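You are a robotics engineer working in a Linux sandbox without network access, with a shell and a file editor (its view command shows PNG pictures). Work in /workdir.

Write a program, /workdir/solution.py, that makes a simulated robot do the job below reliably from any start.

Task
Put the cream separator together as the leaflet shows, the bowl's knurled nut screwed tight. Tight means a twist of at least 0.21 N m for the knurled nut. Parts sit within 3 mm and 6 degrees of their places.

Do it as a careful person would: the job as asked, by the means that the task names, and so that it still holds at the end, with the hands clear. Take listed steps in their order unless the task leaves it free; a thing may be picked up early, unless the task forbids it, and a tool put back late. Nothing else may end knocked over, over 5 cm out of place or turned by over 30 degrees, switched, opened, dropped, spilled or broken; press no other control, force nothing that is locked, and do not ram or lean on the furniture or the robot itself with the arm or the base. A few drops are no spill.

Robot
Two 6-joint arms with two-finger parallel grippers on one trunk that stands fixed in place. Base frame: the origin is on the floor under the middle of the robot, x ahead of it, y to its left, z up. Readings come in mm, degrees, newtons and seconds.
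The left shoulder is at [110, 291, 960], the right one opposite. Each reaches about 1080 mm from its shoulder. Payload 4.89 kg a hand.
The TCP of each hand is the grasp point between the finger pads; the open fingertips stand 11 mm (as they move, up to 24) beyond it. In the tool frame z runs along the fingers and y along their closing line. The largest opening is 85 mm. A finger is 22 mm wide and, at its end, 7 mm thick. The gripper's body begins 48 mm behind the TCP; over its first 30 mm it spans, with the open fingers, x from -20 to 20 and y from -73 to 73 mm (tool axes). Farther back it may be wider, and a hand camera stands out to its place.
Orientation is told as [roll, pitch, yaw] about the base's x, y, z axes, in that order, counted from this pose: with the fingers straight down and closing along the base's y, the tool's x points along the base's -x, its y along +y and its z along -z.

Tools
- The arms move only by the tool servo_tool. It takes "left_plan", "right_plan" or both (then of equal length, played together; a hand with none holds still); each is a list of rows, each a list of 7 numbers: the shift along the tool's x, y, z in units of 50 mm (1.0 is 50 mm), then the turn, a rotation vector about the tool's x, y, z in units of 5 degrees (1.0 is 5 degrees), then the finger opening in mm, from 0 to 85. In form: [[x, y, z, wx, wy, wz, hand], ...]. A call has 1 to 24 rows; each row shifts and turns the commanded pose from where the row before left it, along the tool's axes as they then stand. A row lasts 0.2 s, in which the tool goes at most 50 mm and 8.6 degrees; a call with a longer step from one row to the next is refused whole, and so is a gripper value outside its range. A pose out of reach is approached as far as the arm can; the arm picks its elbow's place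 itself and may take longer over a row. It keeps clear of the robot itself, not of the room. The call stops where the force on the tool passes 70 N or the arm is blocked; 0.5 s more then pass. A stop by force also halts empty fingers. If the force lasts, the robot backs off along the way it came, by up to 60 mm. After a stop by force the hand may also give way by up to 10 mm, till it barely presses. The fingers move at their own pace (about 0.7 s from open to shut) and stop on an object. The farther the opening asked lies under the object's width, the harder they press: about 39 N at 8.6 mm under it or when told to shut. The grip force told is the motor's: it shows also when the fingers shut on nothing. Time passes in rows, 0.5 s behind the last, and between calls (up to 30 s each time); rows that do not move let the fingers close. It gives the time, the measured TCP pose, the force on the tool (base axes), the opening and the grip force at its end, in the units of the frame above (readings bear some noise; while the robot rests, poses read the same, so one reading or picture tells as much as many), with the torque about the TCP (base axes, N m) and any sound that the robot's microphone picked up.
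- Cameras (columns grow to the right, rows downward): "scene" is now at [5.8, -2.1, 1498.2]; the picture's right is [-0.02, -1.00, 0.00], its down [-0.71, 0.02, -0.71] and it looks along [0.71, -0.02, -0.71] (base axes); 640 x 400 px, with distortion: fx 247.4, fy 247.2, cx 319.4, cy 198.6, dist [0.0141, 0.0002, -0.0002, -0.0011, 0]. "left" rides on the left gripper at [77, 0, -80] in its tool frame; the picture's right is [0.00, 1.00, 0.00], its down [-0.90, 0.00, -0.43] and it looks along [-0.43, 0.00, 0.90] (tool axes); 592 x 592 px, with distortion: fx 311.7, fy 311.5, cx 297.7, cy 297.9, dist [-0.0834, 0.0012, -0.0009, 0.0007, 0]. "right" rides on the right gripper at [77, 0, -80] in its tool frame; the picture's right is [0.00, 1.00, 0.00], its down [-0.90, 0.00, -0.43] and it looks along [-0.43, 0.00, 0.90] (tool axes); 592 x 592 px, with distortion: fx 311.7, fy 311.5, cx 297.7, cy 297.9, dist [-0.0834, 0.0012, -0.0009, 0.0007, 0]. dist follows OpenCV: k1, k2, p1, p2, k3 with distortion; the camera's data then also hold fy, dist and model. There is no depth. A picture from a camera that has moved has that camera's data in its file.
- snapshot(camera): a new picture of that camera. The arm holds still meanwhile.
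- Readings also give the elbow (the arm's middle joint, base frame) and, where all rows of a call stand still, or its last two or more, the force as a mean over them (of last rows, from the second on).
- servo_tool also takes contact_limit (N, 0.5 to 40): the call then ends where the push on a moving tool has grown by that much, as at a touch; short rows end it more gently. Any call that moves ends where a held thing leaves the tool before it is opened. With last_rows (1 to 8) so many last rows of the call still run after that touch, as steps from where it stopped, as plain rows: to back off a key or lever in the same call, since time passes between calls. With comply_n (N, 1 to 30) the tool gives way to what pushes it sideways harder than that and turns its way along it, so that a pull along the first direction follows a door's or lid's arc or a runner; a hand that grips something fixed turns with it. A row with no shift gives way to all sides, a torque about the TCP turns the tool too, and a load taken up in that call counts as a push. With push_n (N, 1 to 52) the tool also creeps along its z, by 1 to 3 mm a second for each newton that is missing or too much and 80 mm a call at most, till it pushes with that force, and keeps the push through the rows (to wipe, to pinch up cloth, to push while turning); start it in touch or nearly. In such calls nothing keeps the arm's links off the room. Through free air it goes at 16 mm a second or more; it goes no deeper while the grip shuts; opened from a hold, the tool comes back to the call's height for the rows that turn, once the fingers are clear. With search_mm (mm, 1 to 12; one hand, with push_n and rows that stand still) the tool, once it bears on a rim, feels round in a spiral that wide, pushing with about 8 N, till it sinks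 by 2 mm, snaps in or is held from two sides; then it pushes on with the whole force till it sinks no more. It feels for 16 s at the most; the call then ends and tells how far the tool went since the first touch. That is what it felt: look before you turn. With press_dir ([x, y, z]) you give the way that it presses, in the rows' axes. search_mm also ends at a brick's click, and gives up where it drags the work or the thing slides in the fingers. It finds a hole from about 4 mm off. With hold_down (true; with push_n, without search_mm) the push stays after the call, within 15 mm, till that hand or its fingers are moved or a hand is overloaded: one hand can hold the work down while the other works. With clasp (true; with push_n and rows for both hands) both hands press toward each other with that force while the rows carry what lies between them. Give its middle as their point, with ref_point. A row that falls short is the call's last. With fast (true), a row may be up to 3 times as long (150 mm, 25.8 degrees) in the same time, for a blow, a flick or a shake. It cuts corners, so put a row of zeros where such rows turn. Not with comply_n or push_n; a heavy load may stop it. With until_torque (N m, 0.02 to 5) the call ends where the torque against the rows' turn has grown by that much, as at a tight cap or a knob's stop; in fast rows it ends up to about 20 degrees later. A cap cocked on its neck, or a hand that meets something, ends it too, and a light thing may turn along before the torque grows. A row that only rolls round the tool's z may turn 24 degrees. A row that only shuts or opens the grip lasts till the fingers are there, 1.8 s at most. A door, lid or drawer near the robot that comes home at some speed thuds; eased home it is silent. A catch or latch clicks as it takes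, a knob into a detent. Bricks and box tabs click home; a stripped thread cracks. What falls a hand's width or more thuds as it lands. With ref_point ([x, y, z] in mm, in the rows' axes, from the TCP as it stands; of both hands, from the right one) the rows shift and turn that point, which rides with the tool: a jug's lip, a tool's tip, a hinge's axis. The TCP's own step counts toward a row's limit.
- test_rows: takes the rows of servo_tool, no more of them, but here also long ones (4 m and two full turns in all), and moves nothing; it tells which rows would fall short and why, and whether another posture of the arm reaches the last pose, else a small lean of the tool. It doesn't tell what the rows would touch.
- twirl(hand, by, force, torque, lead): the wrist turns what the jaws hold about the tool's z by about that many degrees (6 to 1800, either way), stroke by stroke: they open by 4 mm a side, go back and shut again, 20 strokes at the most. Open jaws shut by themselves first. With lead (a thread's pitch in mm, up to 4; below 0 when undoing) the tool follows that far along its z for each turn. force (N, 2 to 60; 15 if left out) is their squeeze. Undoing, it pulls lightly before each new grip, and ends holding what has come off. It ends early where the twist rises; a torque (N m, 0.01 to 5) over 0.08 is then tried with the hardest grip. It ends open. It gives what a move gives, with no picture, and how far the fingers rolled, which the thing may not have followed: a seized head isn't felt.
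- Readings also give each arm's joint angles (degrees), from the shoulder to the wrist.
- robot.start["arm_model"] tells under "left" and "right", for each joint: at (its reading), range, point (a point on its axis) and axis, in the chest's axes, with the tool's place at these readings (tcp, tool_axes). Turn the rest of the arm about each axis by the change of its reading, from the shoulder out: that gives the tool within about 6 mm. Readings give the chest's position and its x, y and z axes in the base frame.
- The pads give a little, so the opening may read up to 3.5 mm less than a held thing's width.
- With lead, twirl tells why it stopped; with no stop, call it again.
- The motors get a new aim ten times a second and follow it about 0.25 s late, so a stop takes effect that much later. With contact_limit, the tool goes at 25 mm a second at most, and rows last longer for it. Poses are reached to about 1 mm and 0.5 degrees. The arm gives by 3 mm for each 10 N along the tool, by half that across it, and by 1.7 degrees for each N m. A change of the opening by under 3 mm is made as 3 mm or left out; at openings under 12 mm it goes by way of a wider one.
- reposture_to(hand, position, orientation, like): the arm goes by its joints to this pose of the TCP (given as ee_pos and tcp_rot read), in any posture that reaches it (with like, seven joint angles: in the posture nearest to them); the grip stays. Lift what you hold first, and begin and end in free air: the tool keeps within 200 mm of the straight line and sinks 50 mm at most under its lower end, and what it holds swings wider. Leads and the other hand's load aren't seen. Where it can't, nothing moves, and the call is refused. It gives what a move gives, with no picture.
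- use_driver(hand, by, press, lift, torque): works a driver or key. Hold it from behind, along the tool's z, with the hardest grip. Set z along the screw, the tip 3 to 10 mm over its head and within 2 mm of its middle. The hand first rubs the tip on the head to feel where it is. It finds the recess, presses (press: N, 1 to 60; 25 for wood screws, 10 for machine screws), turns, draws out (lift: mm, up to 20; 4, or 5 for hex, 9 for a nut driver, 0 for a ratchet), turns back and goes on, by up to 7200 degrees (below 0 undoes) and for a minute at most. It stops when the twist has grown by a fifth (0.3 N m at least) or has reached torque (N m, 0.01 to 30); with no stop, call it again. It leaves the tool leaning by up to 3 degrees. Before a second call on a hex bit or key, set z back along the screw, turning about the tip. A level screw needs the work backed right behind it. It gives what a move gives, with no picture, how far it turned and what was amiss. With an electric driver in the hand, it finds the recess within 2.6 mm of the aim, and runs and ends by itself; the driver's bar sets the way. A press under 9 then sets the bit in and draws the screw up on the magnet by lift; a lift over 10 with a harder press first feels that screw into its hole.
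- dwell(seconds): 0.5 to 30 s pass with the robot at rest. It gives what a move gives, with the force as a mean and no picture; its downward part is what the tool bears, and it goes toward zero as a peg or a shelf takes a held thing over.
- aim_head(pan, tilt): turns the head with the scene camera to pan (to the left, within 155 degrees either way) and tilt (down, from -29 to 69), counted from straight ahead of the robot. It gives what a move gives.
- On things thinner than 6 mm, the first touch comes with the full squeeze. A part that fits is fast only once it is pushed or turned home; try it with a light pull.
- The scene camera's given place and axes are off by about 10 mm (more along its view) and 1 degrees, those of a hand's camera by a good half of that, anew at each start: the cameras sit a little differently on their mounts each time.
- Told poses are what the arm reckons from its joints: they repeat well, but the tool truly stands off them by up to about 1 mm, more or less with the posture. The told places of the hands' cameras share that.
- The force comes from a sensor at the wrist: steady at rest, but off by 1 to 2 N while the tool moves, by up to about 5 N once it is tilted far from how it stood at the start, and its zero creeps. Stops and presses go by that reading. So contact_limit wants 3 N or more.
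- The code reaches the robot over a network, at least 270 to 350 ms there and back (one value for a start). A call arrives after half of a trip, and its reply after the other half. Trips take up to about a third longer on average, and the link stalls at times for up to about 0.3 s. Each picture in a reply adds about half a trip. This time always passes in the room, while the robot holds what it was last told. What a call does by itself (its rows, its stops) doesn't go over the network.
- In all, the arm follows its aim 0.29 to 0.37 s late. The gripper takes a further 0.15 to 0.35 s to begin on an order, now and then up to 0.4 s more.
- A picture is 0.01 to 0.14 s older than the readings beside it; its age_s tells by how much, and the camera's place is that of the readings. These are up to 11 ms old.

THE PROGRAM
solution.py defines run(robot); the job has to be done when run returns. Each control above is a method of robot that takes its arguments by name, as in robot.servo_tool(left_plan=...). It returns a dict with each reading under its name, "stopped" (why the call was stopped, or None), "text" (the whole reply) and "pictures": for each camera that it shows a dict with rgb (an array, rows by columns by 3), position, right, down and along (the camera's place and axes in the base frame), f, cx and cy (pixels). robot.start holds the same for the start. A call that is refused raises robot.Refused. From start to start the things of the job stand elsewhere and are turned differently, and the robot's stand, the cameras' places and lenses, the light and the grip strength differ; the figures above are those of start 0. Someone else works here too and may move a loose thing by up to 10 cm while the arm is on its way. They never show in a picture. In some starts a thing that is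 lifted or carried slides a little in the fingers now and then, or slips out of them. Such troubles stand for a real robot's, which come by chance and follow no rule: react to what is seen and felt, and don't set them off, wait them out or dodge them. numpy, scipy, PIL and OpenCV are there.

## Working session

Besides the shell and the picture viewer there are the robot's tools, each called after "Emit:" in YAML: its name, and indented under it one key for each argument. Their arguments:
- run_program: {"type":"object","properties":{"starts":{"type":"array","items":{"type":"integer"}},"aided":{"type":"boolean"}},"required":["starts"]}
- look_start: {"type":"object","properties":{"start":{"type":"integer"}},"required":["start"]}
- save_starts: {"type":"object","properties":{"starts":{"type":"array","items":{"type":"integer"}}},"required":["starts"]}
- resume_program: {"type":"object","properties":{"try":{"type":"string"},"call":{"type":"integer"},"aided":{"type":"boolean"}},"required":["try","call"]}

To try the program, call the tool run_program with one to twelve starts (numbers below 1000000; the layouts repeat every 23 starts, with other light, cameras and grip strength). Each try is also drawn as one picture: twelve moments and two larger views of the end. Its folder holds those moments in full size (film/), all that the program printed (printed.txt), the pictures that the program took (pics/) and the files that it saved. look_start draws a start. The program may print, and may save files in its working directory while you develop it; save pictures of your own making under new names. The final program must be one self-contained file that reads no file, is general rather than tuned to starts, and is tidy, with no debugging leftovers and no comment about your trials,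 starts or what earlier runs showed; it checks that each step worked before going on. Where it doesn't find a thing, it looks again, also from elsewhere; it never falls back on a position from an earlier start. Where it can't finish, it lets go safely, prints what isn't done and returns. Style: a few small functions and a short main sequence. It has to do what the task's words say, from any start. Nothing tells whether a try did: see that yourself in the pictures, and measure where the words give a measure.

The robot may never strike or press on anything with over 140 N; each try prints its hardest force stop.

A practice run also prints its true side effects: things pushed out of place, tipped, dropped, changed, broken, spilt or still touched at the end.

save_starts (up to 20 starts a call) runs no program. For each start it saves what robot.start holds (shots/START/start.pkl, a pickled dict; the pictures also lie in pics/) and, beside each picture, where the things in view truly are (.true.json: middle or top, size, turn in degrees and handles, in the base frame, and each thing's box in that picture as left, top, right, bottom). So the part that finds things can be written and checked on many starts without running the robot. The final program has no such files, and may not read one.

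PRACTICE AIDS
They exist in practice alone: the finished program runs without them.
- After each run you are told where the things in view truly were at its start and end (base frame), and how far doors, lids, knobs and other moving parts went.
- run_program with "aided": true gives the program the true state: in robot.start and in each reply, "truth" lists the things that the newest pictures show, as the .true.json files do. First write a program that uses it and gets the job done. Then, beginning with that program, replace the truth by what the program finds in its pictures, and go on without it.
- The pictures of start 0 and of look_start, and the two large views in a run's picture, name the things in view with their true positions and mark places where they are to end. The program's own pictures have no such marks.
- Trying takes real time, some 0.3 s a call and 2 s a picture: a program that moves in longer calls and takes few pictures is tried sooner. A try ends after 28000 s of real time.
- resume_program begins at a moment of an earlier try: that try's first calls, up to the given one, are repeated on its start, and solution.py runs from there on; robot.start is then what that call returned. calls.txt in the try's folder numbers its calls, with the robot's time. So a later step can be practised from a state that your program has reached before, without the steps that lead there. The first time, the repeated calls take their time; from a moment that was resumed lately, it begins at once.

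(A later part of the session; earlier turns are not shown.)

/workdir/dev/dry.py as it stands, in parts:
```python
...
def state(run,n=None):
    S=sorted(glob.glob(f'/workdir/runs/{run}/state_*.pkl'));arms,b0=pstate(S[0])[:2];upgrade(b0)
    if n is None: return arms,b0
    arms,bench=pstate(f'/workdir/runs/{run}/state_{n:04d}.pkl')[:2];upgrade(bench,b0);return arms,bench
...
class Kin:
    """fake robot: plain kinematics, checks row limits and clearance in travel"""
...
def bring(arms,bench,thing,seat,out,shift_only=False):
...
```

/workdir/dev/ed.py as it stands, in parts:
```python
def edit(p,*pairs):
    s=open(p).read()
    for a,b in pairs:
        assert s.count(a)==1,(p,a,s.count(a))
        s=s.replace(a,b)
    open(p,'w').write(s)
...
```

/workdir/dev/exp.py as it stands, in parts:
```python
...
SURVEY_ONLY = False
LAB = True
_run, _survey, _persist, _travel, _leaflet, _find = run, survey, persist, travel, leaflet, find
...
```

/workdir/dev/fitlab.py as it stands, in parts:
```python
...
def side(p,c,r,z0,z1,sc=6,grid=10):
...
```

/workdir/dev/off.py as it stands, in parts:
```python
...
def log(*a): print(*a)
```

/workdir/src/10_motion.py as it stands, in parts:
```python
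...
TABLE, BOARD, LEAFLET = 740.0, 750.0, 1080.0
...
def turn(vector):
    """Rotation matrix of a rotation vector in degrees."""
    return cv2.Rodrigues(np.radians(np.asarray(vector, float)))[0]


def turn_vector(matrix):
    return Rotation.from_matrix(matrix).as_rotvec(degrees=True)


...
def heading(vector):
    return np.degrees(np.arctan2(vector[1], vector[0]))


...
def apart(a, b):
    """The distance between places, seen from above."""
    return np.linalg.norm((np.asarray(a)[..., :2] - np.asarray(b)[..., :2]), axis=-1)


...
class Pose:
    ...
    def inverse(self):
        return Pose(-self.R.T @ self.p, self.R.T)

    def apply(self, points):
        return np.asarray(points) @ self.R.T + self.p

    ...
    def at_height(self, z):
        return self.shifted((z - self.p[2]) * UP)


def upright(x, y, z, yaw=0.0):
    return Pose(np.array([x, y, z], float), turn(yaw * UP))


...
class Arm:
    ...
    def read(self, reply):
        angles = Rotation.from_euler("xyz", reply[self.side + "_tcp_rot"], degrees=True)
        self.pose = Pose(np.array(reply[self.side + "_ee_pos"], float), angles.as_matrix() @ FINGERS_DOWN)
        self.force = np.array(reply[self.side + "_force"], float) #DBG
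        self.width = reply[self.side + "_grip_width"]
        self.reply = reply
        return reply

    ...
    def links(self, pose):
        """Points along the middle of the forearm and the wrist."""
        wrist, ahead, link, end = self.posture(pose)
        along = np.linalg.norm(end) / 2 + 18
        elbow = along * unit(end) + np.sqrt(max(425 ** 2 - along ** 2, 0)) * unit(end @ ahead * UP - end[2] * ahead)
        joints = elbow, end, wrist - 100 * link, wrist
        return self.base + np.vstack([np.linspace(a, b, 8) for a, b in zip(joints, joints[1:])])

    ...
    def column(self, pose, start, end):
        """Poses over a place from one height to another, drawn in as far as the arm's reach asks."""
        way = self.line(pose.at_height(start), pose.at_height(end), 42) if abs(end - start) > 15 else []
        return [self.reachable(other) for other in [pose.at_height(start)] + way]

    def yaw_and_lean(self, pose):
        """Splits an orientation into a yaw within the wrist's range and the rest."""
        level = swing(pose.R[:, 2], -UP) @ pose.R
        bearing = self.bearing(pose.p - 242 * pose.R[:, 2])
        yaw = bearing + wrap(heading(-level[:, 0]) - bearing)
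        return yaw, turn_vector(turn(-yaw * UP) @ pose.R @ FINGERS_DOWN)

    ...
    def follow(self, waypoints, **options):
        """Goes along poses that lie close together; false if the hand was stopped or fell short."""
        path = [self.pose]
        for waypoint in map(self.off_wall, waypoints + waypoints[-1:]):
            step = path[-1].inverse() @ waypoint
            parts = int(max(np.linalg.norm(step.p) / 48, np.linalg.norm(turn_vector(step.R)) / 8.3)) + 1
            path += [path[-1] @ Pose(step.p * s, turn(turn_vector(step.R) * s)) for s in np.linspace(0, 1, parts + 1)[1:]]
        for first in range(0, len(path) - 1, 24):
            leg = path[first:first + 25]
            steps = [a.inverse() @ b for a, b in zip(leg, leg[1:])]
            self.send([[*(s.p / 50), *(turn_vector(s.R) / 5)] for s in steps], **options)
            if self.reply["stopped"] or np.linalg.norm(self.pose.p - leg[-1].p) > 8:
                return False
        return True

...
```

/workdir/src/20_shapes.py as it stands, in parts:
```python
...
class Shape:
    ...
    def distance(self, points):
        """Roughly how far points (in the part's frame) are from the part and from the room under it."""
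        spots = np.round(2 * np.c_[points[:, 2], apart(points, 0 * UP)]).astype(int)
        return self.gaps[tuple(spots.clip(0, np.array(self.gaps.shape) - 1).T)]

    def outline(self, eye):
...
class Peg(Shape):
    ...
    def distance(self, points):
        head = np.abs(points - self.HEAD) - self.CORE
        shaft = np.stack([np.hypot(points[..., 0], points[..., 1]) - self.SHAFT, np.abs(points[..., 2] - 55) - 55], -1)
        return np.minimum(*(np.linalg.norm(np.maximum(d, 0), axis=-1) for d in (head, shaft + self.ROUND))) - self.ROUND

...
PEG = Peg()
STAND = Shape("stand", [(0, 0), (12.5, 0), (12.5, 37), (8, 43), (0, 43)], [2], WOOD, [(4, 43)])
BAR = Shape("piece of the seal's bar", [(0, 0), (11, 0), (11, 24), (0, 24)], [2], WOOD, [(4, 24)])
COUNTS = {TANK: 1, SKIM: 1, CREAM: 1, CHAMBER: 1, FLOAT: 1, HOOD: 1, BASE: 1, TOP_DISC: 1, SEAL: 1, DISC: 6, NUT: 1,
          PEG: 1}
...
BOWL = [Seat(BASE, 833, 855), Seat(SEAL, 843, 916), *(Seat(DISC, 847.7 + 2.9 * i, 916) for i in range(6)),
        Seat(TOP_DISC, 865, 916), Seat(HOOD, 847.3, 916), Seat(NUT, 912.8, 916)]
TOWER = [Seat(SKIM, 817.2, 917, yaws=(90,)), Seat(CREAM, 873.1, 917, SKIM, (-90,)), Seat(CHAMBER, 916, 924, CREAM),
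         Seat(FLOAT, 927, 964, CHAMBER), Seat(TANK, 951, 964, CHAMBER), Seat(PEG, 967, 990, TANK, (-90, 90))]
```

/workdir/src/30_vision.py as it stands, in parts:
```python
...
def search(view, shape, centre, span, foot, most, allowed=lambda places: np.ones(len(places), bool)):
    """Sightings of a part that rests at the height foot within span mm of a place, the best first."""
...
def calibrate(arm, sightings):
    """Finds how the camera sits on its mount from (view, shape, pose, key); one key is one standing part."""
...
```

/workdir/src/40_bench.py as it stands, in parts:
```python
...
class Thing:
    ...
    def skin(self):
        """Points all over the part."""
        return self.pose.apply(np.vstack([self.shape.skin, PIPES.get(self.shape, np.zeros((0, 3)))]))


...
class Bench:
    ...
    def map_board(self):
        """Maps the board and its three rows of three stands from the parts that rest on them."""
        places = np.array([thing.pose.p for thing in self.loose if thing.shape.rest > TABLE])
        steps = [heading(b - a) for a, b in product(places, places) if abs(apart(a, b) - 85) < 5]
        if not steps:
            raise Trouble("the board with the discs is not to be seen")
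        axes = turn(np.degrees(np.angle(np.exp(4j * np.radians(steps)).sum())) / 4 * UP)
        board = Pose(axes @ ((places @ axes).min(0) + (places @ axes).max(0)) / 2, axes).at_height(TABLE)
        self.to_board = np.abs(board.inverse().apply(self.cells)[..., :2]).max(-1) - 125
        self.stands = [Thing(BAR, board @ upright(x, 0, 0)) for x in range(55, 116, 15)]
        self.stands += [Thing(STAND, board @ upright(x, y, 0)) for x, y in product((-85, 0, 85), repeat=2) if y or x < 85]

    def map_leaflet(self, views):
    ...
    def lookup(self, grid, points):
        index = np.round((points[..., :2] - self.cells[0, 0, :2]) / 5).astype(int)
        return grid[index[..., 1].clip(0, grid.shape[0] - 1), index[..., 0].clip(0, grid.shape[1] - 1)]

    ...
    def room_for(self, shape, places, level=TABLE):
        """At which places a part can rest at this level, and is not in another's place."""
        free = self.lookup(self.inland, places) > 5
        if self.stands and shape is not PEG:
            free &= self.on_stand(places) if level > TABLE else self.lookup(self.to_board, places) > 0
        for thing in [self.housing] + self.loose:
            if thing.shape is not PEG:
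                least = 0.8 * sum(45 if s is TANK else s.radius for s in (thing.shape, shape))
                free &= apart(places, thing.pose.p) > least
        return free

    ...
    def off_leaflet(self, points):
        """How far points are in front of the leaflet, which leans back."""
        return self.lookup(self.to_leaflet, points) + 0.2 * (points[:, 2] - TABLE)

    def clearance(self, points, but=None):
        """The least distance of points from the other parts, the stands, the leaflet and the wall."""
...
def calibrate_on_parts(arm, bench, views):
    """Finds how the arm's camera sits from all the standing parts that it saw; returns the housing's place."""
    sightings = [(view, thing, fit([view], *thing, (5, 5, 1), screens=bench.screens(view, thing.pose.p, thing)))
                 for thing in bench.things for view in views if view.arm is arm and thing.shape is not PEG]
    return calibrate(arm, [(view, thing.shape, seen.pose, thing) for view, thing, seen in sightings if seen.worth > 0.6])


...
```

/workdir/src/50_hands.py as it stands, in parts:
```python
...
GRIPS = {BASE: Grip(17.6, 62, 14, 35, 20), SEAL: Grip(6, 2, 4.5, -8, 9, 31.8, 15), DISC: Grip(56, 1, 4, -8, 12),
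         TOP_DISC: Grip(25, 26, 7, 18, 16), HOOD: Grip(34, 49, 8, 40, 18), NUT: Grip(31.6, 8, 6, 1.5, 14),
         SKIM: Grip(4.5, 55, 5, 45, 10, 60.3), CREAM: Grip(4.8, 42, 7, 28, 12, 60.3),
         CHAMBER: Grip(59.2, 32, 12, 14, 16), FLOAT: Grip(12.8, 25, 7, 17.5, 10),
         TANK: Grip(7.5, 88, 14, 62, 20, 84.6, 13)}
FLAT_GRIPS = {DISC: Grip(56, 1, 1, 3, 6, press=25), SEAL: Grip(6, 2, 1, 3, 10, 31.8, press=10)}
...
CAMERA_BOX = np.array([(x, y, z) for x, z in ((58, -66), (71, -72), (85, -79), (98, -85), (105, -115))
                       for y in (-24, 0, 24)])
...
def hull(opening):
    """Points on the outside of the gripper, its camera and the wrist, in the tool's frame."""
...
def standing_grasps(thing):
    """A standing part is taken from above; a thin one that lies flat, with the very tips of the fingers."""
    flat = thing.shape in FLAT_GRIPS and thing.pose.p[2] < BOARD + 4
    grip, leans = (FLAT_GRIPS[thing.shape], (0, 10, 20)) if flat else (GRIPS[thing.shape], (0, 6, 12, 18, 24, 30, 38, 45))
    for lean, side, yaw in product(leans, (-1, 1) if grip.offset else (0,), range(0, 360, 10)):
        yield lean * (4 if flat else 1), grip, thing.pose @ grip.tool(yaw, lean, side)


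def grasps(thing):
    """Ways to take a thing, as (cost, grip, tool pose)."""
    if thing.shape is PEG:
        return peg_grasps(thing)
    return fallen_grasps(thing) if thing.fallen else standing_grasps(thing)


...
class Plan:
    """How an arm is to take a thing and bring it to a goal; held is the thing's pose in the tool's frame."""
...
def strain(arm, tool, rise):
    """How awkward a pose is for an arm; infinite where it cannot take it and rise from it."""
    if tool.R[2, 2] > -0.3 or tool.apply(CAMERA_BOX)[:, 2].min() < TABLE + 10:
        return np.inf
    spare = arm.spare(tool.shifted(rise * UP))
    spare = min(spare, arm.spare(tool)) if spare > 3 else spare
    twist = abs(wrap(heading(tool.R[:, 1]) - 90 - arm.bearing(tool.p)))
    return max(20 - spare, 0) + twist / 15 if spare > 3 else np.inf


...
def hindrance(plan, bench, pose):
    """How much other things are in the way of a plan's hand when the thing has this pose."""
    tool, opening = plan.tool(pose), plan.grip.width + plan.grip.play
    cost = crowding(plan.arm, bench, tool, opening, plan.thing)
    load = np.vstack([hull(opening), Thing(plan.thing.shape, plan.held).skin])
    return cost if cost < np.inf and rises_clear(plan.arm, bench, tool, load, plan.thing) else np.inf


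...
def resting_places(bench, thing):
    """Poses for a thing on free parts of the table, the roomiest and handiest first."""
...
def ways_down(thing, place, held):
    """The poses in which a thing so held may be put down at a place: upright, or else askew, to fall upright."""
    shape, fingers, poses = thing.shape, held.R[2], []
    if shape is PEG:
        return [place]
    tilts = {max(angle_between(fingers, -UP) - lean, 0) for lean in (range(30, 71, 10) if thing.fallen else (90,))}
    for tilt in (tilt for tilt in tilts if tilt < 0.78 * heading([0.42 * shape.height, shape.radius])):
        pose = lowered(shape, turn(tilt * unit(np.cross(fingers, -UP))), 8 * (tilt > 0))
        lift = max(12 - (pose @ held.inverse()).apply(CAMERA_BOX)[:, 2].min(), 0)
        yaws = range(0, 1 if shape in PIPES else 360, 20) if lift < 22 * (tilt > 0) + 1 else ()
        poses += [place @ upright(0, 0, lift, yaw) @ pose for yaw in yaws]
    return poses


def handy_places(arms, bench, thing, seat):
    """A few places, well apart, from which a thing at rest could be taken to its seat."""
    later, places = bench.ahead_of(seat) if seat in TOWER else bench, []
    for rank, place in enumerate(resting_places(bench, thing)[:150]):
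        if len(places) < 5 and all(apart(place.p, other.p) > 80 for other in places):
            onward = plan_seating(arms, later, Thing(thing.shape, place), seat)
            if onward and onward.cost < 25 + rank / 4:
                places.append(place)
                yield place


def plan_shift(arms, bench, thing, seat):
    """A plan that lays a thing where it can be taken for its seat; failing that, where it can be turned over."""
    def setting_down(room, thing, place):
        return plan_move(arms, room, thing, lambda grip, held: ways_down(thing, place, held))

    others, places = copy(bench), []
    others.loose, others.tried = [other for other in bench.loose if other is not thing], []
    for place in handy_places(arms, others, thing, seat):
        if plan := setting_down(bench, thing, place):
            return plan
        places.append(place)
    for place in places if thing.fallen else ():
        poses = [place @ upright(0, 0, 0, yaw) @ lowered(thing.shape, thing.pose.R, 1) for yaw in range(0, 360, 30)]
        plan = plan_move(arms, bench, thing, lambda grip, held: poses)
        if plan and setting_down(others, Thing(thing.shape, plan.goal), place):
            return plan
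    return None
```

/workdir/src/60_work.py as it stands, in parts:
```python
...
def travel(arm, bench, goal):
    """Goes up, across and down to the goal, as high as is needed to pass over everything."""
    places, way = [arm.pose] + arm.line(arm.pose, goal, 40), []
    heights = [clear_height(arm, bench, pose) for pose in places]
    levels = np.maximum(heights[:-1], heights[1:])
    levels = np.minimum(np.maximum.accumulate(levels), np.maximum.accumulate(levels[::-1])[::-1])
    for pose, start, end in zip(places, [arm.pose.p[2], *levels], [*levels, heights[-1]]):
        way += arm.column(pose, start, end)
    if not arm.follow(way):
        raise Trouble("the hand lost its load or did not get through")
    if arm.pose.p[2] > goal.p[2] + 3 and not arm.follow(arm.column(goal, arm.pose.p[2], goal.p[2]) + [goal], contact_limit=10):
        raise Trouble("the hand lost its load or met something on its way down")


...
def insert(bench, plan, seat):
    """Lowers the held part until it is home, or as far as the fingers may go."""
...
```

```bash
cd /workdir && cat dev/off.py; cat dev/drops.py; cat dev/lg.sh; cat dev/show.py
```

```text
import sys,glob,json,re,time,pickle,os
import numpy as np
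from PIL import Image
np.set_printoptions(precision=2,suppress=True,linewidth=200)
for f in sorted(glob.glob('/workdir/src/*.py')): exec(compile(open(f).read(),f,'exec'))
class FakeRobot:
    start={s+k:v for s in('left','right') for k,v in{'_tcp_rot':[0,0,0],'_ee_pos':[500,0,1000],'_force':[0,0,0],'_moment':[0,0,0],'_grip_width':85}.items()}
NOM=Pose(CAMERA_IN_TOOL,np.array([[0,1,0],[-.9026,0,-.4305],[-.4305,0,.9026]]).T)
def loadpic(f):
    p=json.load(open(f[:-4]+'.json'));p['rgb']=np.array(Image.open(f).convert('RGB'));return p
def mkview(f,arm,width=85):
    p=loadpic(f);arm.pose=Pose(np.array(p['position']),np.array([p[k] for k in('right','down','along')]).T)@NOM.inverse();arm.width=width
    v=View(p,arm);v.file=f;v.rgb=p['rgb'];return v
def files(run,side): return sorted([f for f in glob.glob(f'/workdir/runs/{run}/pics/*_{side}.png') if '/000_' not in f],key=lambda f:int(f.split('/')[-1].split('_')[0]))
def truth(s):
    T={}
    for t in json.load(open(f'/workdir/shots/{s%23}/pics/000_scene.true.json'))['things']:
        c=np.array(t['centre']);a=t['yaw']
        if 'spout' in t['name']: c=c-40*towards(a+(180 if 'skim' in t['name'] else 0))
        T.setdefault(t['name'],[]).append(c)
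    return T
def overlay(v,items,sc=2,pad=14):
    im=cv2.resize(v.rgb,None,fx=sc,fy=sc,interpolation=cv2.INTER_CUBIC);im=(255*(im/255)**.7).astype(np.uint8);U=[]
    for sh,pose in items:
        P=sh.points[visible(v,sh,pose,sh.points)];uv=v.project(pose.apply(P));U.append(v.project(pose.apply(sh.points)))
        for u in uv: cv2.circle(im,tuple(int(x) for x in((u+.5)*sc-.5).round()),1,(0,255,255),-1)
    U=np.vstack(U);a=np.clip(U.min(0)-pad,0,560).astype(int)*sc;b=np.clip(U.max(0)+pad,30,592).astype(int)*sc
    return im[a[1]:b[1],a[0]:b[0]][::-1,::-1]
def sheet(ims,out='/workdir/pics/m.png',W=1600):
    x=y=h=0;S=np.zeros((5000,W,3),np.uint8);w=0
    for im in ims:
        im=im[:,:W]
        if x+im.shape[1]>W: x=0;y+=h;h=0
        S[y:y+im.shape[0],x:x+im.shape[1]]=im;x+=im.shape[1];h=max(h,im.shape[0]);w=max(w,x)
    Image.fromarray(S[:y+h,:w]).save(out)
def views007(st,side):
    offs=np.array([[float(x) for x in m.split()] for m in re.findall(r'\[([^\]]*)\]',open(f'/workdir/runs/007_start{st}/printed.txt').read().strip().split('\n')[2])])
    arm=Arm(FakeRobot,side);V=[mkview(f,arm) for f in files(f'007_start{st}',side)[:7]]
    for v,o in zip(V,offs[:7] if side=='left' else offs[8:]): d=v.tool.R@(CAMERA_IN_TOOL-o);v.told=v.told.shifted(d);v.tool=v.tool.shifted(d)
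    return arm,V
def pview(f,arm):
    side,meta,png,last=pickle.load(open(f,'rb'));meta=dict(meta);meta['rgb']=cv2.imdecode(png,1);arm.read(last)
    v=View(meta,arm);v.rgb=meta['rgb'];v.file=f;return v
def pstate(path):
    class U(pickle.Unpickler):
        def persistent_load(s,i):
            if i[0]=='robot': return FakeRobot
            if i[0]=='class': return globals()[i[1]]
            return next(v for v in globals().values() if isinstance(v,Shape) and v.name==i[1])
    return U(open(path,'rb')).load()
def pviews(run,arms,lo=0,hi=9999):
    out=[]
    for f in sorted(glob.glob(f'/workdir/runs/{run}/v*.pkl')):
        if lo<=int(f[-8:-4])<=hi:
            side=pickle.load(open(f,'rb'))[0];out.append(pview(f,arms[side=='right']))
    return out
def log(*a): print(*a)
import sys,glob,re,json,numpy as np
for d in sorted(glob.glob(f'/workdir/runs/{sys.argv[1]}*')):
    L=open(d+'/log.txt').read().split('\n')
    try: T=[json.loads(l) for l in open(d+'/truth.txt')]
    except: T=[]
    n=0
    for i,l in enumerate(L):
        m=re.match(r'  #(\d+)',l)
        if m: n=int(m[1])
        if l.startswith('DROP') or 'held thing left' in l:
            name=re.match(r'DROP ([a-z ]+) ',l)[1] if l.startswith('DROP') else re.match(r'plan ([a-z ]+) (left|right)',[x for x in L[:i] if x.startswith('plan')][-1])[1]
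            where=l[l.index('['):l.index(']')+1]
            before=[t[1] for k,ts in T if k<n for t in ts if t[0]==name and t[2] is not None and t[2]<3]
            after=[t for k,ts in T if n<k<n+45 for t in ts if t[0]==name and (t[2] is None or t[2]>3 or all(np.linalg.norm(np.subtract(t[1],b))>5 for b in before))]
            j=next((j for j in range(i,len(L)) if L[j].startswith(('=== install','=== FAILED'))),None)
            mis=sum(x.startswith('MISHAP') for x in L[i:j]);plans=sum(x.startswith('plan') for x in L[i:j])
            print(d[-7:].split('t')[-1],n,'' if l.startswith('DROP') else 'REAL',name,re.sub(r'\.\d+','',where),'->',after[0][1:3] if after else None,'|',L[j][4:11] if j else 'END',mis,plans)
#!/bin/bash
# lg.sh RUN FROMCALL TOCALL [width]
f=/workdir/runs/$1/log.txt
awk -v a=$2 -v b=$3 '/^  #[0-9]/{n=substr($1,2)+0} n>=a&&n<=b' $f | grep -v "stock\| snap " | sed -E 's/ servo//; s/ t[0-9.]+//; s/ M\[[^]]*\]//; s/np.float64//g; s/stopped in row ([0-9]+) \([a-z ]*\): /STOP\1 /; s/the force on the tool changed by as much.*/touch/; s/; the commanded.*//; s/.contact_limit./cl/; s/(\.[0-9][0-9])[0-9]+/\1/g; s/, /,/g' | cut -c1-${4:-170}
import sys,pickle,cv2,numpy as np,glob
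from PIL import Image
# show.py run n1 n2 [run2 n ...] [crop=x0,y0,x1,y1] [sc=]
crop=(0,0,592,592);sc=1;ims=[]
for a in sys.argv[1:]:
    if 'start' in a: run='/workdir/runs/'+a;continue
    if a.startswith('crop='): crop=tuple(map(int,a[5:].split(',')));continue
    if a.startswith('sc='): sc=float(a[3:]);continue
    im=cv2.imdecode(pickle.load(open(f'{run}/v{int(a):04d}.pkl','rb'))[2],1)[::-1,::-1]
    im=im[crop[1]:crop[3],crop[0]:crop[2]];im=cv2.resize(im,None,fx=sc,fy=sc,interpolation=cv2.INTER_CUBIC if sc>1 else cv2.INTER_AREA)
    im=np.ascontiguousarray((255*(im/255)**.7).astype(np.uint8));cv2.putText(im,run.split('start')[1]+':'+a,(4,14),0,.5,(255,255,0),1);ims.append(im)
x=y=h=w=0;S=np.zeros((4000,1500,3),np.uint8)
for im in ims:
    if x+im.shape[1]>1500: x=0;y+=h;h=0
    S[y:y+im.shape[0],x:x+im.shape[1]]=im;x+=im.shape[1];h=max(h,im.shape[0]);w=max(w,x)
Image.fromarray(S[:y+h,:w]).save('/workdir/pics/m.png')
```

```bash
cd /workdir/dev && cat > t_rec.py <<'EOF'
from dry import *
def cases(run):
    L=open(f'/workdir/runs/{run}/log.txt').read().split('\n');seen=set();out=[]
    for i,l in enumerate(L):
        if l.startswith('FOUND') and '[([' in l:
            name=re.match(r'FOUND ([a-z ]+) \[',l)[1];m=re.search(r'\[\(\[([^\]]*)\], (\d+)\)',l);p=np.array(eval(m[1]));t=int(m[2]);n=int(L[i+2].split()[-1])
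            key=(name,tuple((p[:2]/25).round()),round(t/25))
            if key not in seen: seen.add(key);out.append((n,name,p,t))
    return out
for run in sys.argv[1:]:
    for n,name,p,t in cases(run):
        try:
            arms,bench=state(run,n);K=Kin(arms,bench)
            for a in arms: a.robot=K;a.hold=None
            bench.tried=[]
            shape=next(s for s in COUNTS if s.name==name);thing=min((x for x in bench.loose if x.shape is shape),key=lambda x:np.linalg.norm(x.middle-p))
            if not thing.fallen and shape in FLAT_GRIPS and thing.pose.p[2]<752 and bench.lookup(bench.to_board,thing.middle)<0: thing.pose=thing.pose.at_height(BOARD)
            seat=next(s for s in BOWL+TOWER if s.shape is shape);out=[]
            plan=bring(arms,bench,thing,seat,out)
            print(run[9:],n,name.split()[-1],p.round(),t,'|',' | '.join(out),'OK' if plan else 'NO',flush=True)
        except Exception as e:
            import traceback;print(run,n,name,traceback.format_exc()[-300:])
EOF
(python3 t_rec.py 022_start0 022_start10 022_start11 022_start13 022_start14 022_start15 > /tmp/a.txt 2>&1 &) ; timeout 560 python3 t_rec.py 022_start17 022_start20 022_start21 022_start22 022_start4 022_start9 > /tmp/b.txt 2>&1; sleep 5; cat /tmp/a.txt /tmp/b.txt | cut -c1-230
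```

```text
0 96 seal [768. 128. 742.] 0 | SHIFT rubber seal IMPOSSIBLE 14s NO
0 276 disc [660. 117. 748.] 178 | SHIFT cone disc IMPOSSIBLE 13s NO
17 54 base [772. 172. 782.] 0 |  OK
17 89 seal [855. 360. 766.] 0 |  OK
17 125 disc [780. 263. 773.] 33 | disc:l y-84 l-3>30 c6 OK
17 148 disc [694. 264. 771.] 0 |  OK
17 212 disc [ 880. -160.  749.] 0 |  OK
17 260 disc [ 877. -163.  749.] 0 |  OK
17 361 disc [831. 174. 756.] 0 |  OK
17 405 hood [798. 394. 785.] 13 | hood:l y-43 l13>-0 c7 | bowl hood GAP 6 OK
17 428 hood [ 881. -159.  768.] 0 |  OK
17 469 nut [877. -32. 746.] 0 |  OK
20 83 base [753. 328. 770.] 112 | SHIFT base:l y74 l-24>60 c109 to [760. 480.] t30 1s OK
20 102 base [694. 508. 782.] 0 |  OK
20 229 hood [856. 126. 793.] 58 | hood:l y54 l-18>40 c14 OK
20 246 hood [839. 481. 768.] 0 |  OK
20 286 nut [620. -57. 746.] 0 |  OK
22 95 spout [ 619. -161.  777.] 0 |  OK
22 140 spout [ 806. -226.  765.] 0 |  OK
22 202 float [ 984. -128.  756.] 0 |  OK
22 283 tank [ 916. -430.  803.] 44 | tank:r y108 l2>44 c9 OK
22 302 tank [ 887. -480.  791.] 0 |  OK
22 335 peg [ 721. -349.  746.] 89 | peg:r y-87 l-35>54 c20 OK
22 370 peg [ 861. -253.  747.] 89 | peg:r y-79 l-35>54 c20 OK
4 61 base [703. 237. 790.] 0 | bowl base GAP 2 OK
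4 153 seal [801. 150. 773.] 14 | seal:l y-61 l13>0 c16 OK
4 172 seal [880. 439. 742.] 0 |  OK
4 325 disc [728. 196. 773.] 33 | disc:l y-50 l23>-10 c17 OK
4 345 disc [733. 278. 773.] 33 | disc:r y45 l23>-10 c9 OK
4 366 disc [723. 110. 771.] 0 |  OK
4 450 hood [798.  97. 776.] 0 | bowl hood GAP 1 OK
4 477 nut [922.  42. 746.] 0 |  OK
9 53 spout [ 663. -194.  777.] 0 |  OK
9 135 chamber [ 692. -221.  764.] 0 |  OK
9 213 peg [851. 286. 761.] 104 | SHIFT tap peg IMPOSSIBLE 8s NO
```

```bash
sleep 100; cat /tmp/a.txt | cut -c1-230; pgrep -af t_rec
```

```text
0 96 seal [768. 128. 742.] 0 | SHIFT rubber seal IMPOSSIBLE 14s NO
0 276 disc [660. 117. 748.] 178 | SHIFT cone disc IMPOSSIBLE 13s NO
0 293 disc [659. 489. 748.] 178 | SHIFT disc:l y10 l32>32 c190 to [680. 480.] t178 3s | shift GAP -14 | SHIFT disc:l y10 l32>32 c190 to [680. 480.] t178 3s | shift GAP 0 | SHIFT disc:l y10 l32>32 c190 to [680. 480.] t178 3s | shif
0 312 disc [801. 481. 749.] 180 | SHIFT disc:l y9 l30>30 c190 to [720. 480.] t180 3s | shift GAP 0 | SHIFT disc:l y174 l-70>60 c98 to [720. 480.] t50 1s | shift GAP -45 OK
0 332 disc [780. 479. 748.] 178 | SHIFT disc:l y9 l32>32 c189 to [640. 520.] t178 3s | shift GAP -14 | SHIFT disc:l y-125 l-71>60 c91 to [680. 480.] t50 1s | shift GAP -45 OK
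0 384 disc [845. 430. 749.] 180 | SHIFT disc:l y72 l30>30 c195 to [640. 520.] t180 4s | shift GAP 0 | SHIFT disc:l y-123 l-70>60 c99 to [680. 480.] t50 1s | shift GAP -45 OK
0 425 disc [839. 438. 749.] 179 | SHIFT disc:l y72 l30>30 c195 to [640. 520.] t179 4s | shift GAP 0 | SHIFT disc:l y-123 l-70>60 c99 to [680. 480.] t50 1s | shift GAP -45 OK
0 460 disc [831.  60. 758.] 117 | SHIFT necked top disc IMPOSSIBLE 10s NO
0 570 hood [806. 232. 786.] 15 | hood:l y-104 l-5>10 c8 OK
0 590 hood [800. 517. 768.] 0 |  OK
0 635 nut [878. 165. 753.] 25 | nut:l y-2 l-5>20 c19 OK
0 653 nut [881. 480. 746.] 0 |  OK
10 71 spout [ 727. -146.  777.] 0 |  OK
10 126 spout [ 895. -210.  765.] 0 |  OK
10 180 chamber [ 796. -254.  764.] 0 |  OK
10 216 float [935. -78. 756.] 0 |  OK
10 255 tank [ 925. -189.  791.] 0 |  OK
10 291 peg [867. 128. 747.] 89 | SHIFT tap peg IMPOSSIBLE 6s NO
11 55 base [733.  89. 782.] 0 |  OK
11 93 seal [836. 251. 766.] 0 |  OK
11 136 disc [726. 137. 758.] 179 | SHIFT disc:r y19 l31>31 c200 to [ 800. -440.] t179 6s | shift GAP -24 | SHIFT disc:r y-85 l-70>60 c84 to [ 800. -440.] t50 1s | shift GAP -45 OK
11 158 disc [664. 172. 771.] 0 |  OK
11 169 disc [666. 170. 772.] 32 | disc:l y-43 l-2>30 c3 OK
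11 186 disc [751. 255. 771.] 0 |  OK
11 231 disc [685. 218. 757.] 0 | cone disc GAP 4 OK
11 399 disc [843.  90. 756.] 180 | SHIFT necked top disc IMPOSSIBLE 9s NO
11 507 nut [886. -28. 746.] 0 | knurled nut spare -81 | knurled nut GAP 4 OK
11 550 nut [ 864. -204.  741.] 122 | SHIFT knurled nut IMPOSSIBLE 3s NO
11 631 nut [ 861. -208.  744.] 114 | SHIFT knurled nut IMPOSSIBLE 2s NO
11 641 nut [ 860. -208.  745.] 68 | SHIFT knurled nut IMPOSSIBLE 3s NO
13 57 spout [ 646. -148.  777.] 0 |  OK
13 68 spout [ 715. -215.  777.] 0 |  OK
13 112 spout [ 860. -102.  765.] 0 |  OK
13 154 chamber [ 663. -415.  764.] 0 |  OK
13 195 float [901.  51. 756.] 0 |  OK
13 239 tank [ 869. -355.  791.] 0 |  OK
13 347 peg [901. 158. 753.] 83 | SHIFT peg:l y25 l-0>0 c13 to [905. 317.] t83 6s | peg:l y120 l-30>53 c25 OK
13 363 peg [905. 162. 747.] 89 | SHIFT tap peg IMPOSSIBLE 9s NO
```

```bash
cd /workdir && tail -n +39 /tmp/a.txt | cut -c1-230; cat dev/ed.py; python3 - <<'EOF'
import sys;sys.path.insert(0,'/workdir/dev')
from ed import *
edit('src/20_shapes.py',"""        return self.gaps[tuple(spots.clip(0, np.array(self.gaps.shape) - 1).T)]
""","""        return np.maximum(self.gaps[tuple(spots.clip(0, np.array(self.gaps.shape) - 1).T)], -points[:, 2] - 5)
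""")
EOF
grep -n "def distance" -A5 src/20_shapes.py | head -8
```

```text
13 410 peg [860. 245. 747.] 89 | SHIFT peg:l y6 l-0>0 c31 to [ 655. -197.] t89 7s | peg:r y-60 l-35>54 c19 OK
13 419 peg [863. 244. 747.] 89 | SHIFT peg:l y6 l-5>-5 c23 to [690. 440.] t89 4s | peg:l y180 l-35>54 c30 OK
13 479 peg [853.  71. 753.] 83 | peg:l y97 l-45>38 c37 | tap peg GAP 0 OK
13 519 peg [960.  46. 747.] 89 | SHIFT tap peg IMPOSSIBLE 8s NO
14 56 spout [ 630. -183.  777.] 0 |  OK
14 105 spout [1028. -172.  765.] 0 | cream:r y-26 l18>18 c25 OK
14 168 float [ 868. -282.  756.] 0 |  OK
def edit(p,*pairs):
    s=open(p).read()
    for a,b in pairs:
        assert s.count(a)==1,(p,a,s.count(a))
        s=s.replace(a,b)
    open(p,'w').write(s)
def between(p,a,b):
    s=open(p).read();i=s.index(a);return s[i:s.index(b,i)] if b else s[i:]
30:    def distance(self, points):
31-        """Roughly how far points (in the part's frame) are from the part and from the room under it."""
32-        spots = np.round(2 * np.c_[points[:, 2], apart(points, 0 * UP)]).astype(int)
33-        return self.gaps[tuple(spots.clip(0, np.array(self.gaps.shape) - 1).T)]
34-
35-    def outline(self, eye):
--
87:    def distance(self, points):Traceback (most recent call last):
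  File "<stdin>", line 3, in <module>
  File "/workdir/dev/ed.py", line 3, in edit
    for a,b in pairs:
        ^^^
ValueError: too many values to unpack (expected 2)
```

```bash
cd /workdir && pkill -f t_rec; python3 - <<'EOF'
import sys;sys.path.insert(0,'/workdir/dev')
from ed import *
edit('src/20_shapes.py',("""        return self.gaps[tuple(spots.clip(0, np.array(self.gaps.shape) - 1).T)]
""","""        return np.maximum(self.gaps[tuple(spots.clip(0, np.array(self.gaps.shape) - 1).T)], -points[:, 2] - 5)
"""))
edit('src/40_bench.py',("self.lookup(self.to_board, places) > 0\n","self.lookup(self.to_board, places) > 0.8 * shape.radius\n"))
EOF
cd dev; cat > t_why.py <<'EOF'
from dry import *
import collections
def load(run,n,name,p=None):
    arms,bench=state(run,n);K=Kin(arms,bench)
    for a in arms: a.robot=K;a.hold=None
    bench.tried=[];shape=next(s for s in COUNTS if s.name==name)
    ts=[x for x in bench.loose if x.shape is shape];thing=max(ts,key=lambda x:x.fallen) if p is None else min(ts,key=lambda x:apart(x.middle,p))
    return arms,bench,thing,next(s for s in BOWL+TOWER if s.shape is shape)
def why(arms,bench,thing):
    C=collections.Counter();ok=[]
    for cost,grip,tool in grasps(thing):
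        for arm in arms:
            if strain(arm,tool,45)==np.inf: C['strain']+=1;continue
            pts=hull(grip.width+grip.play);W=tool.apply(pts)
            if W[pts[:,2]<-30][:,2].min()-TABLE<1.5: C['table']+=1;continue
            if bench.clearance(arm.links(tool))-55<1.5: C['links']+=1;continue
            if bench.clearance(W,thing)<1.5:
                g={'leaflet':np.maximum(bench.off_leaflet(W),W[:,2]-LEAFLET).min(),'board':np.maximum(bench.lookup(bench.to_board,W),W[:,2]-BOARD).min() if thing.skin[:,2].min()<BOARD-3 else 99}
                for t in bench.things+bench.stands:
                    if t is not thing: g[t.shape.name]=min(g.get(t.shape.name,99),t.shape.distance(t.pose.inverse().apply(W)).min())
                k=min(g,key=g.get);C[k if g[k]<1.5 else 'pipe/wall']+=1;continue
            plan=Plan(arm,thing,grip,tool.inverse()@thing.pose,None,0)
            if hindrance(plan,bench,thing.pose)==np.inf: C['rise']+=1;continue
            ok.append((arm.side[0],round(cost),grip.width,arm.yaw_and_lean(tool)))
    print(thing.shape.name,thing.middle,round(thing.tilt),'hd',round(heading(thing.pose.R[:,2])),'housing',bench.housing.pose.p[:2].round(),dict(C),'ok',len(ok),sorted(ok,key=lambda o:o[1])[:2])
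if __name__=='__main__':
  for a in sys.argv[1:]:
    r,n,name=a.split(':');arms,bench,thing,seat=load('022_start'+r,int(n),name);why(arms,bench,thing);out=[]
    plan=bring(arms,bench,thing,seat,out);print('   ',' | '.join(out),'OK' if plan else 'NO',flush=True)
EOF
(python3 t_why.py "0:276:cone disc" "0:293:cone disc" "0:460:necked top disc" "11:399:necked top disc" "11:136:cone disc" > /tmp/a.txt 2>&1 &); python3 t_why.py "10:291:tap peg" "13:363:tap peg" "13:519:tap peg" "9:213:tap peg" "11:550:knurled nut" "15:0:x" 2>&1 | grep -v "^ *File\|^Trace\|\^\^" | cut -c1-330; sleep 20; cut -c1-330 /tmp/a.txt
```

```text
tap peg [866.86 127.84 746.68] 89 hd -2 housing [800.   0.] {'strain': 580, 'necked top disc': 23, 'links': 202, 'board': 36, 'milk tank': 2, 'cone disc': 18, 'stand': 2, 'housing': 17} ok 0 []
    SHIFT tap peg IMPOSSIBLE 7s NO
tap peg [905.26 161.93 746.68] 89 hd -153 housing [750.  49.] {'links': 246, 'strain': 588, 'rise': 12, 'board': 2} ok 32 [('l', 2, 11.5, (np.float64(-153.02758877279308), array([ 0.,  5., -0.]))), ('l', 2, 11.5, (np.float64(26.972411227206923), array([-0., -5., -0.])))]
    SHIFT tap peg IMPOSSIBLE 10s NO
tap peg [960.46  46.49 746.68] 89 hd 177 housing [750.  49.] {'links': 178, 'strain': 702} ok 0 []
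    SHIFT tap peg IMPOSSIBLE 8s NO
tap peg [850.59 286.21 761.21] 104 hd 40 housing [750.  -0.] {'strain': 451, 'rubber seal': 130, "piece of the seal's bar": 49, 'links': 52, 'board': 85, 'rise': 8, 'cone disc': 1} ok 16 [('l', 0, 11.5, (np.float64(40.43643956102212), array([ 0.,  0., -0.]))), ('l', 0, 11.5, (np.float64(-139.56356043897793), array([0., 0., 0.]))
    SHIFT tap peg IMPOSSIBLE 8s NO
knurled nut [ 864.   -204.42  740.85] 122 hd -95 housing [749. -51.] {'strain': 124} ok 0 []
    SHIFT knurled nut IMPOSSIBLE 1s NO
    r,n,name=a.split(':');arms,bench,thing,seat=load('022_start'+r,int(n),name);why(arms,bench,thing);out=[]
    arms,bench=state(run,n);K=Kin(arms,bench)
    arms,bench=pstate(f'/workdir/runs/{run}/state_{n:04d}.pkl')[:2];upgrade(bench,b0);return arms,bench
    return U(open(path,'rb')).load()
cone disc [659.94 117.   748.33] 178 hd 130 housing [750.  -0.] {'strain': 1762, 'board': 163, 'links': 23, 'tap peg': 205, 'float': 44, 'bowl base': 2, 'housing': 2} ok 7 [('l', 2, np.float64(56.0), (np.float64(31.275266459803433), array([1.76, 0.27, 0.  ]))), ('r', 2, np.float64(56.0), (np.float64(31.275266459803454), array([ 
    SHIFT disc:l y16 l-1>-1 c206 to [760. 440.] t178 14s | SHIFT disc:l y167 l-68>60 c103 to [720. 480.] t50 1s OK
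cone disc [658.71 489.34 747.83] 178 hd 34 housing [750.  -0.] {'strain': 2054, 'cone disc': 6, 'links': 2} ok 146 [('l', 1, np.float64(56.0), (np.float64(-109.76013937605916), array([1.04, 1.39, 0.  ]))), ('l', 1, np.float64(56.0), (np.float64(-124.76013937605916), array([0.64, 1.62, 0.  ])))]
    SHIFT disc:l y-19 l-69>60 c80 to [680. 480.] t50 1s OK
necked top disc [831.14  59.91 758.14] 117 hd 147 housing [750.  -0.] {'housing': 109, 'strain': 1084, 'tap peg': 2, 'links': 9} ok 0 []
    SHIFT necked top disc IMPOSSIBLE 12s NO
necked top disc [842.87  90.49 756.17] 180 hd -59 housing [749. -51.] {'strain': 1636, 'links': 39, 'rise': 1, 'housing': 26, 'cone disc': 2, 'stand': 3} ok 213 [('l', 0, np.float64(56.0), (np.float64(-36.99397808066555), array([-0.05, -0.13,  0.  ]))), ('l', 0, np.float64(56.0), (np.float64(-51.99397808066555), array([-0.02, -0
    SHIFT necked top disc IMPOSSIBLE 7s NO
cone disc [726.25 137.13 758.39] 179 hd 24 housing [749. -51.] {'strain': 1785, 'links': 23, 'cone disc': 100, 'necked top disc': 5, 'stand': 151, 'rise': 8, 'housing': 18, 'bowl base': 1, "piece of the seal's bar": 2, 'float': 3} ok 112 [('l', 0, np.float64(56.0), (np.float64(-160.75366975280997), array([-0.1 ,  1.28,  0.  ])))
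    SHIFT disc:r y19 l1>1 c185 to [ 800. -440.] t179 5s | SHIFT disc:r y-85 l-70>60 c92 to [ 800. -440.] t50 1s OK
```

```bash
cd /workdir/dev && cat > /tmp/t1.py <<'EOF'
import sys;sys.path.insert(0,'/workdir/dev')
from t_why import *
arms,bench,thing,seat=load('022_start13',363,'tap peg')
others=copy(bench);others.loose=[o for o in bench.loose if o is not thing]
print(thing.pose.R.round(2))
for place in handy_places(arms,others,thing,seat):
    print(place.apply(PEG.HEAD),round(heading(place.R[:,2])),place.R[2].round(2))
    C=collections.Counter()
    for cost,grip,tool in grasps(thing):
        arm=arms[0];plan=Plan(arm,thing,grip,tool.inverse()@thing.pose,place,0)
        if strain(arm,tool,45)<np.inf and hindrance(plan,bench,thing.pose)<np.inf:
            C['strain' if strain(arm,plan.tool(place),45)==np.inf else 'hind' if hindrance(plan,bench,place)==np.inf else 'ok']+=1
    print(C)
EOF
python3 /tmp/t1.py
```

```text
[[-0.45 -0.01 -0.89]
 [ 0.89 -0.   -0.45]
 [-0.   -1.    0.01]]
[ 880.  -120.   747.2] -150 [ 0.   -1.    0.01]
Counter({'strain': 32})
[ 880.  -240.   747.2] -90 [ 0.   -1.    0.01]
Counter({'strain': 32})
[ 880.  -240.   747.2] -150 [ 0.   -1.    0.01]
Counter({'strain': 32})
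[ 800.  -280.   747.2] -90 [ 0.   -1.    0.01]
Counter({'strain': 26, 'hind': 6})
[ 840.  -320.   747.2] -120 [ 0.   -1.    0.01]
Counter({'strain': 32})
```

```bash
cd /workdir && python3 - <<'EOF'
import sys;sys.path.insert(0,'/workdir/dev')
from ed import *
edit('src/50_hands.py',("        return [place]\n","        return [place, place @ upright(0, 0, 0, 180)]\n"),
("0.78 * heading","0.8 * heading"),
("""resting_places(bench, thing)[:150]):
        if len(places) < 5 and""","""resting_places(bench, thing)[:400]):
        if len(places) < 12 and"""),
("for place in places if thing.fallen else ():","for place in places[:6] if thing.fallen else ():"))
EOF
cd dev; (python3 t_why.py "11:399:necked top disc" "13:363:tap peg" > /tmp/a.txt 2>&1 &); python3 t_why.py  "9:213:tap peg"  2>&1 | grep -v "^ *File\|^Trace\|\^\^" | cut -c1-200; sleep 30; cut -c1-200 /tmp/a.txt; ls t_*.py
```

```text
tap peg [850.59 286.21 761.21] 104 hd 40 housing [750.  -0.] {'strain': 451, 'rubber seal': 130, "piece of the seal's bar": 49, 'links': 52, 'board': 85, 'rise': 8, 'cone disc': 1} ok 16 [('l', 0, 11.
    SHIFT peg:l y41 l-5>9 c52 to [ 695. -277.] t89 6s | peg:r y-60 l-35>54 c18 OK
necked top disc [842.87  90.49 756.17] 180 hd -59 housing [749. -51.] {'strain': 1636, 'links': 39, 'rise': 1, 'housing': 26, 'cone disc': 2, 'stand': 3} ok 213 [('l', 0, np.float64(56.0), (np.float64
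    SHIFT disc:l y-22 l20>20 c191 to [640. 520.] t180 6s | SHIFT disc:l y-37 l-70>60 c87 to [ 640. -440.] t50 2s OK
tap peg [905.26 161.93 746.68] 89 hd -153 housing [750.  49.] {'links': 246, 'strain': 588, 'rise': 12, 'board': 2} ok 32 [('l', 2, 11.5, (np.float64(-153.02758877279308), array([ 0.,  5., -0.]))), ('
    SHIFT peg:l y26 l-5>-5 c21 to [ 670. -160.] t89 15s | peg:r y0 l-40>49 c38 | tap peg GAP 3 OK
t_bench.py
t_cal.py
t_dims.py
t_gap.py
t_loc.py
t_loc2.py
t_path.py
t_peg.py
t_rec.py
t_ring.py
t_rows.py
t_search.py
t_why.py
```

```bash
cd /workdir && python3 - <<'EOF'
import sys;sys.path.insert(0,'/workdir/dev')
from ed import *
edit('src/50_hands.py',("""    if tool.R[2, 2] > -0.3 or tool.apply(CAMERA_BOX)[:, 2].min() < TABLE + 10:
""","""    if tool.R[2, 2] > -0.3 or tool.apply(CAMERA_BOX)[:, 2].min() < TABLE + 10 or tool.p[1] * arm.sign < -350:
"""),
("""    grip, leans = (FLAT_GRIPS[thing.shape], (0, 10, 20)) if flat else (GRIPS[thing.shape], (0, 6, 12, 18, 24, 30, 38, 45))
""","""    grip = (FLAT_GRIPS if flat else GRIPS)[thing.shape]
    leans = (0, 10, 20) if flat else (0, 6, 12, 18, 24, 30, 38, 45)
"""))
edit('src/10_motion.py',("""            path += [path[-1] @ Pose(step.p * s, turn(turn_vector(step.R) * s)) for s in np.linspace(0, 1, parts + 1)[1:]]
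""","""            shares = np.linspace(0, 1, parts + 1)[1:]
            path += [path[-1] @ Pose(step.p * share, turn(turn_vector(step.R) * share)) for share in shares]
"""))
edit('src/40_bench.py',("""        self.stands = [Thing(BAR, board @ upright(x, 0, 0)) for x in range(55, 116, 15)]
        self.stands += [Thing(STAND, board @ upright(x, y, 0)) for x, y in product((-85, 0, 85), repeat=2) if y or x < 85]
""","""        grid = [(x, y) for x, y in product((-85, 0, 85), repeat=2) if y or x < 85]
        self.stands = [Thing(STAND, board @ upright(x, y, 0)) for x, y in grid]
        self.stands += [Thing(BAR, board @ upright(x, 0, 0)) for x in range(55, 116, 15)]
"""),
("""    return calibrate(arm, [(view, thing.shape, seen.pose, thing) for view, thing, seen in sightings if seen.worth > 0.6])
""","""    good = [(view, thing.shape, seen.pose, thing) for view, thing, seen in sightings if seen.worth > 0.6]
    return calibrate(arm, good)
"""))
edit('src/60_work.py',("""    if arm.pose.p[2] > goal.p[2] + 3 and not arm.follow(arm.column(goal, arm.pose.p[2], goal.p[2]) + [goal], contact_limit=10):
""","""    descent = arm.column(goal, arm.pose.p[2], goal.p[2]) + [goal]
    if arm.pose.p[2] > goal.p[2] + 3 and not arm.follow(descent, contact_limit=10):
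"""))
EOF
./build.sh; python3 dev/lint.py; sed -i 's/^LAB = True/LAB = False/' dev/exp.py; ./res.sh; rm -rf src_025; cp -r src src_025; cd dev; python3 dry.py 021_start1 021_start7
```

```text
unused globals {'run', 'AllRound'}
unused methods set() unused attrs set()
long [] lines 1845
big [('hunt', 23), ('survey', 24), ('screw_nut', 25)]
RESUME = None
021_start1 ^^^^^^^^^^^^^^^^^^^^^^^^^^^^^^^^^^^^^^^^^^^^^^^^^^^^^^^^^^^^^^^^^^
  File "/workdir/src/40_bench.py", line 304, in view_from
    return arm.look()
           ~~~~~~~~^^
  File "/workdir/src/10_motion.py", line 237, in look
    return View(self.robot.snapshot(camera=self.side)["pictures"][self.side], self)
                ^^^^^^^^^^^^^^^^^^^
AttributeError: 'Kin' object has no attribute 'snapshot'

021_start7 17 SHIFT peg:l y99 l-15>-15 c29 to [850. 520.] t89 3s | peg:l y180 l-35>54 c25 | rows 1221 slow 27s top 1199 cpu 18
```

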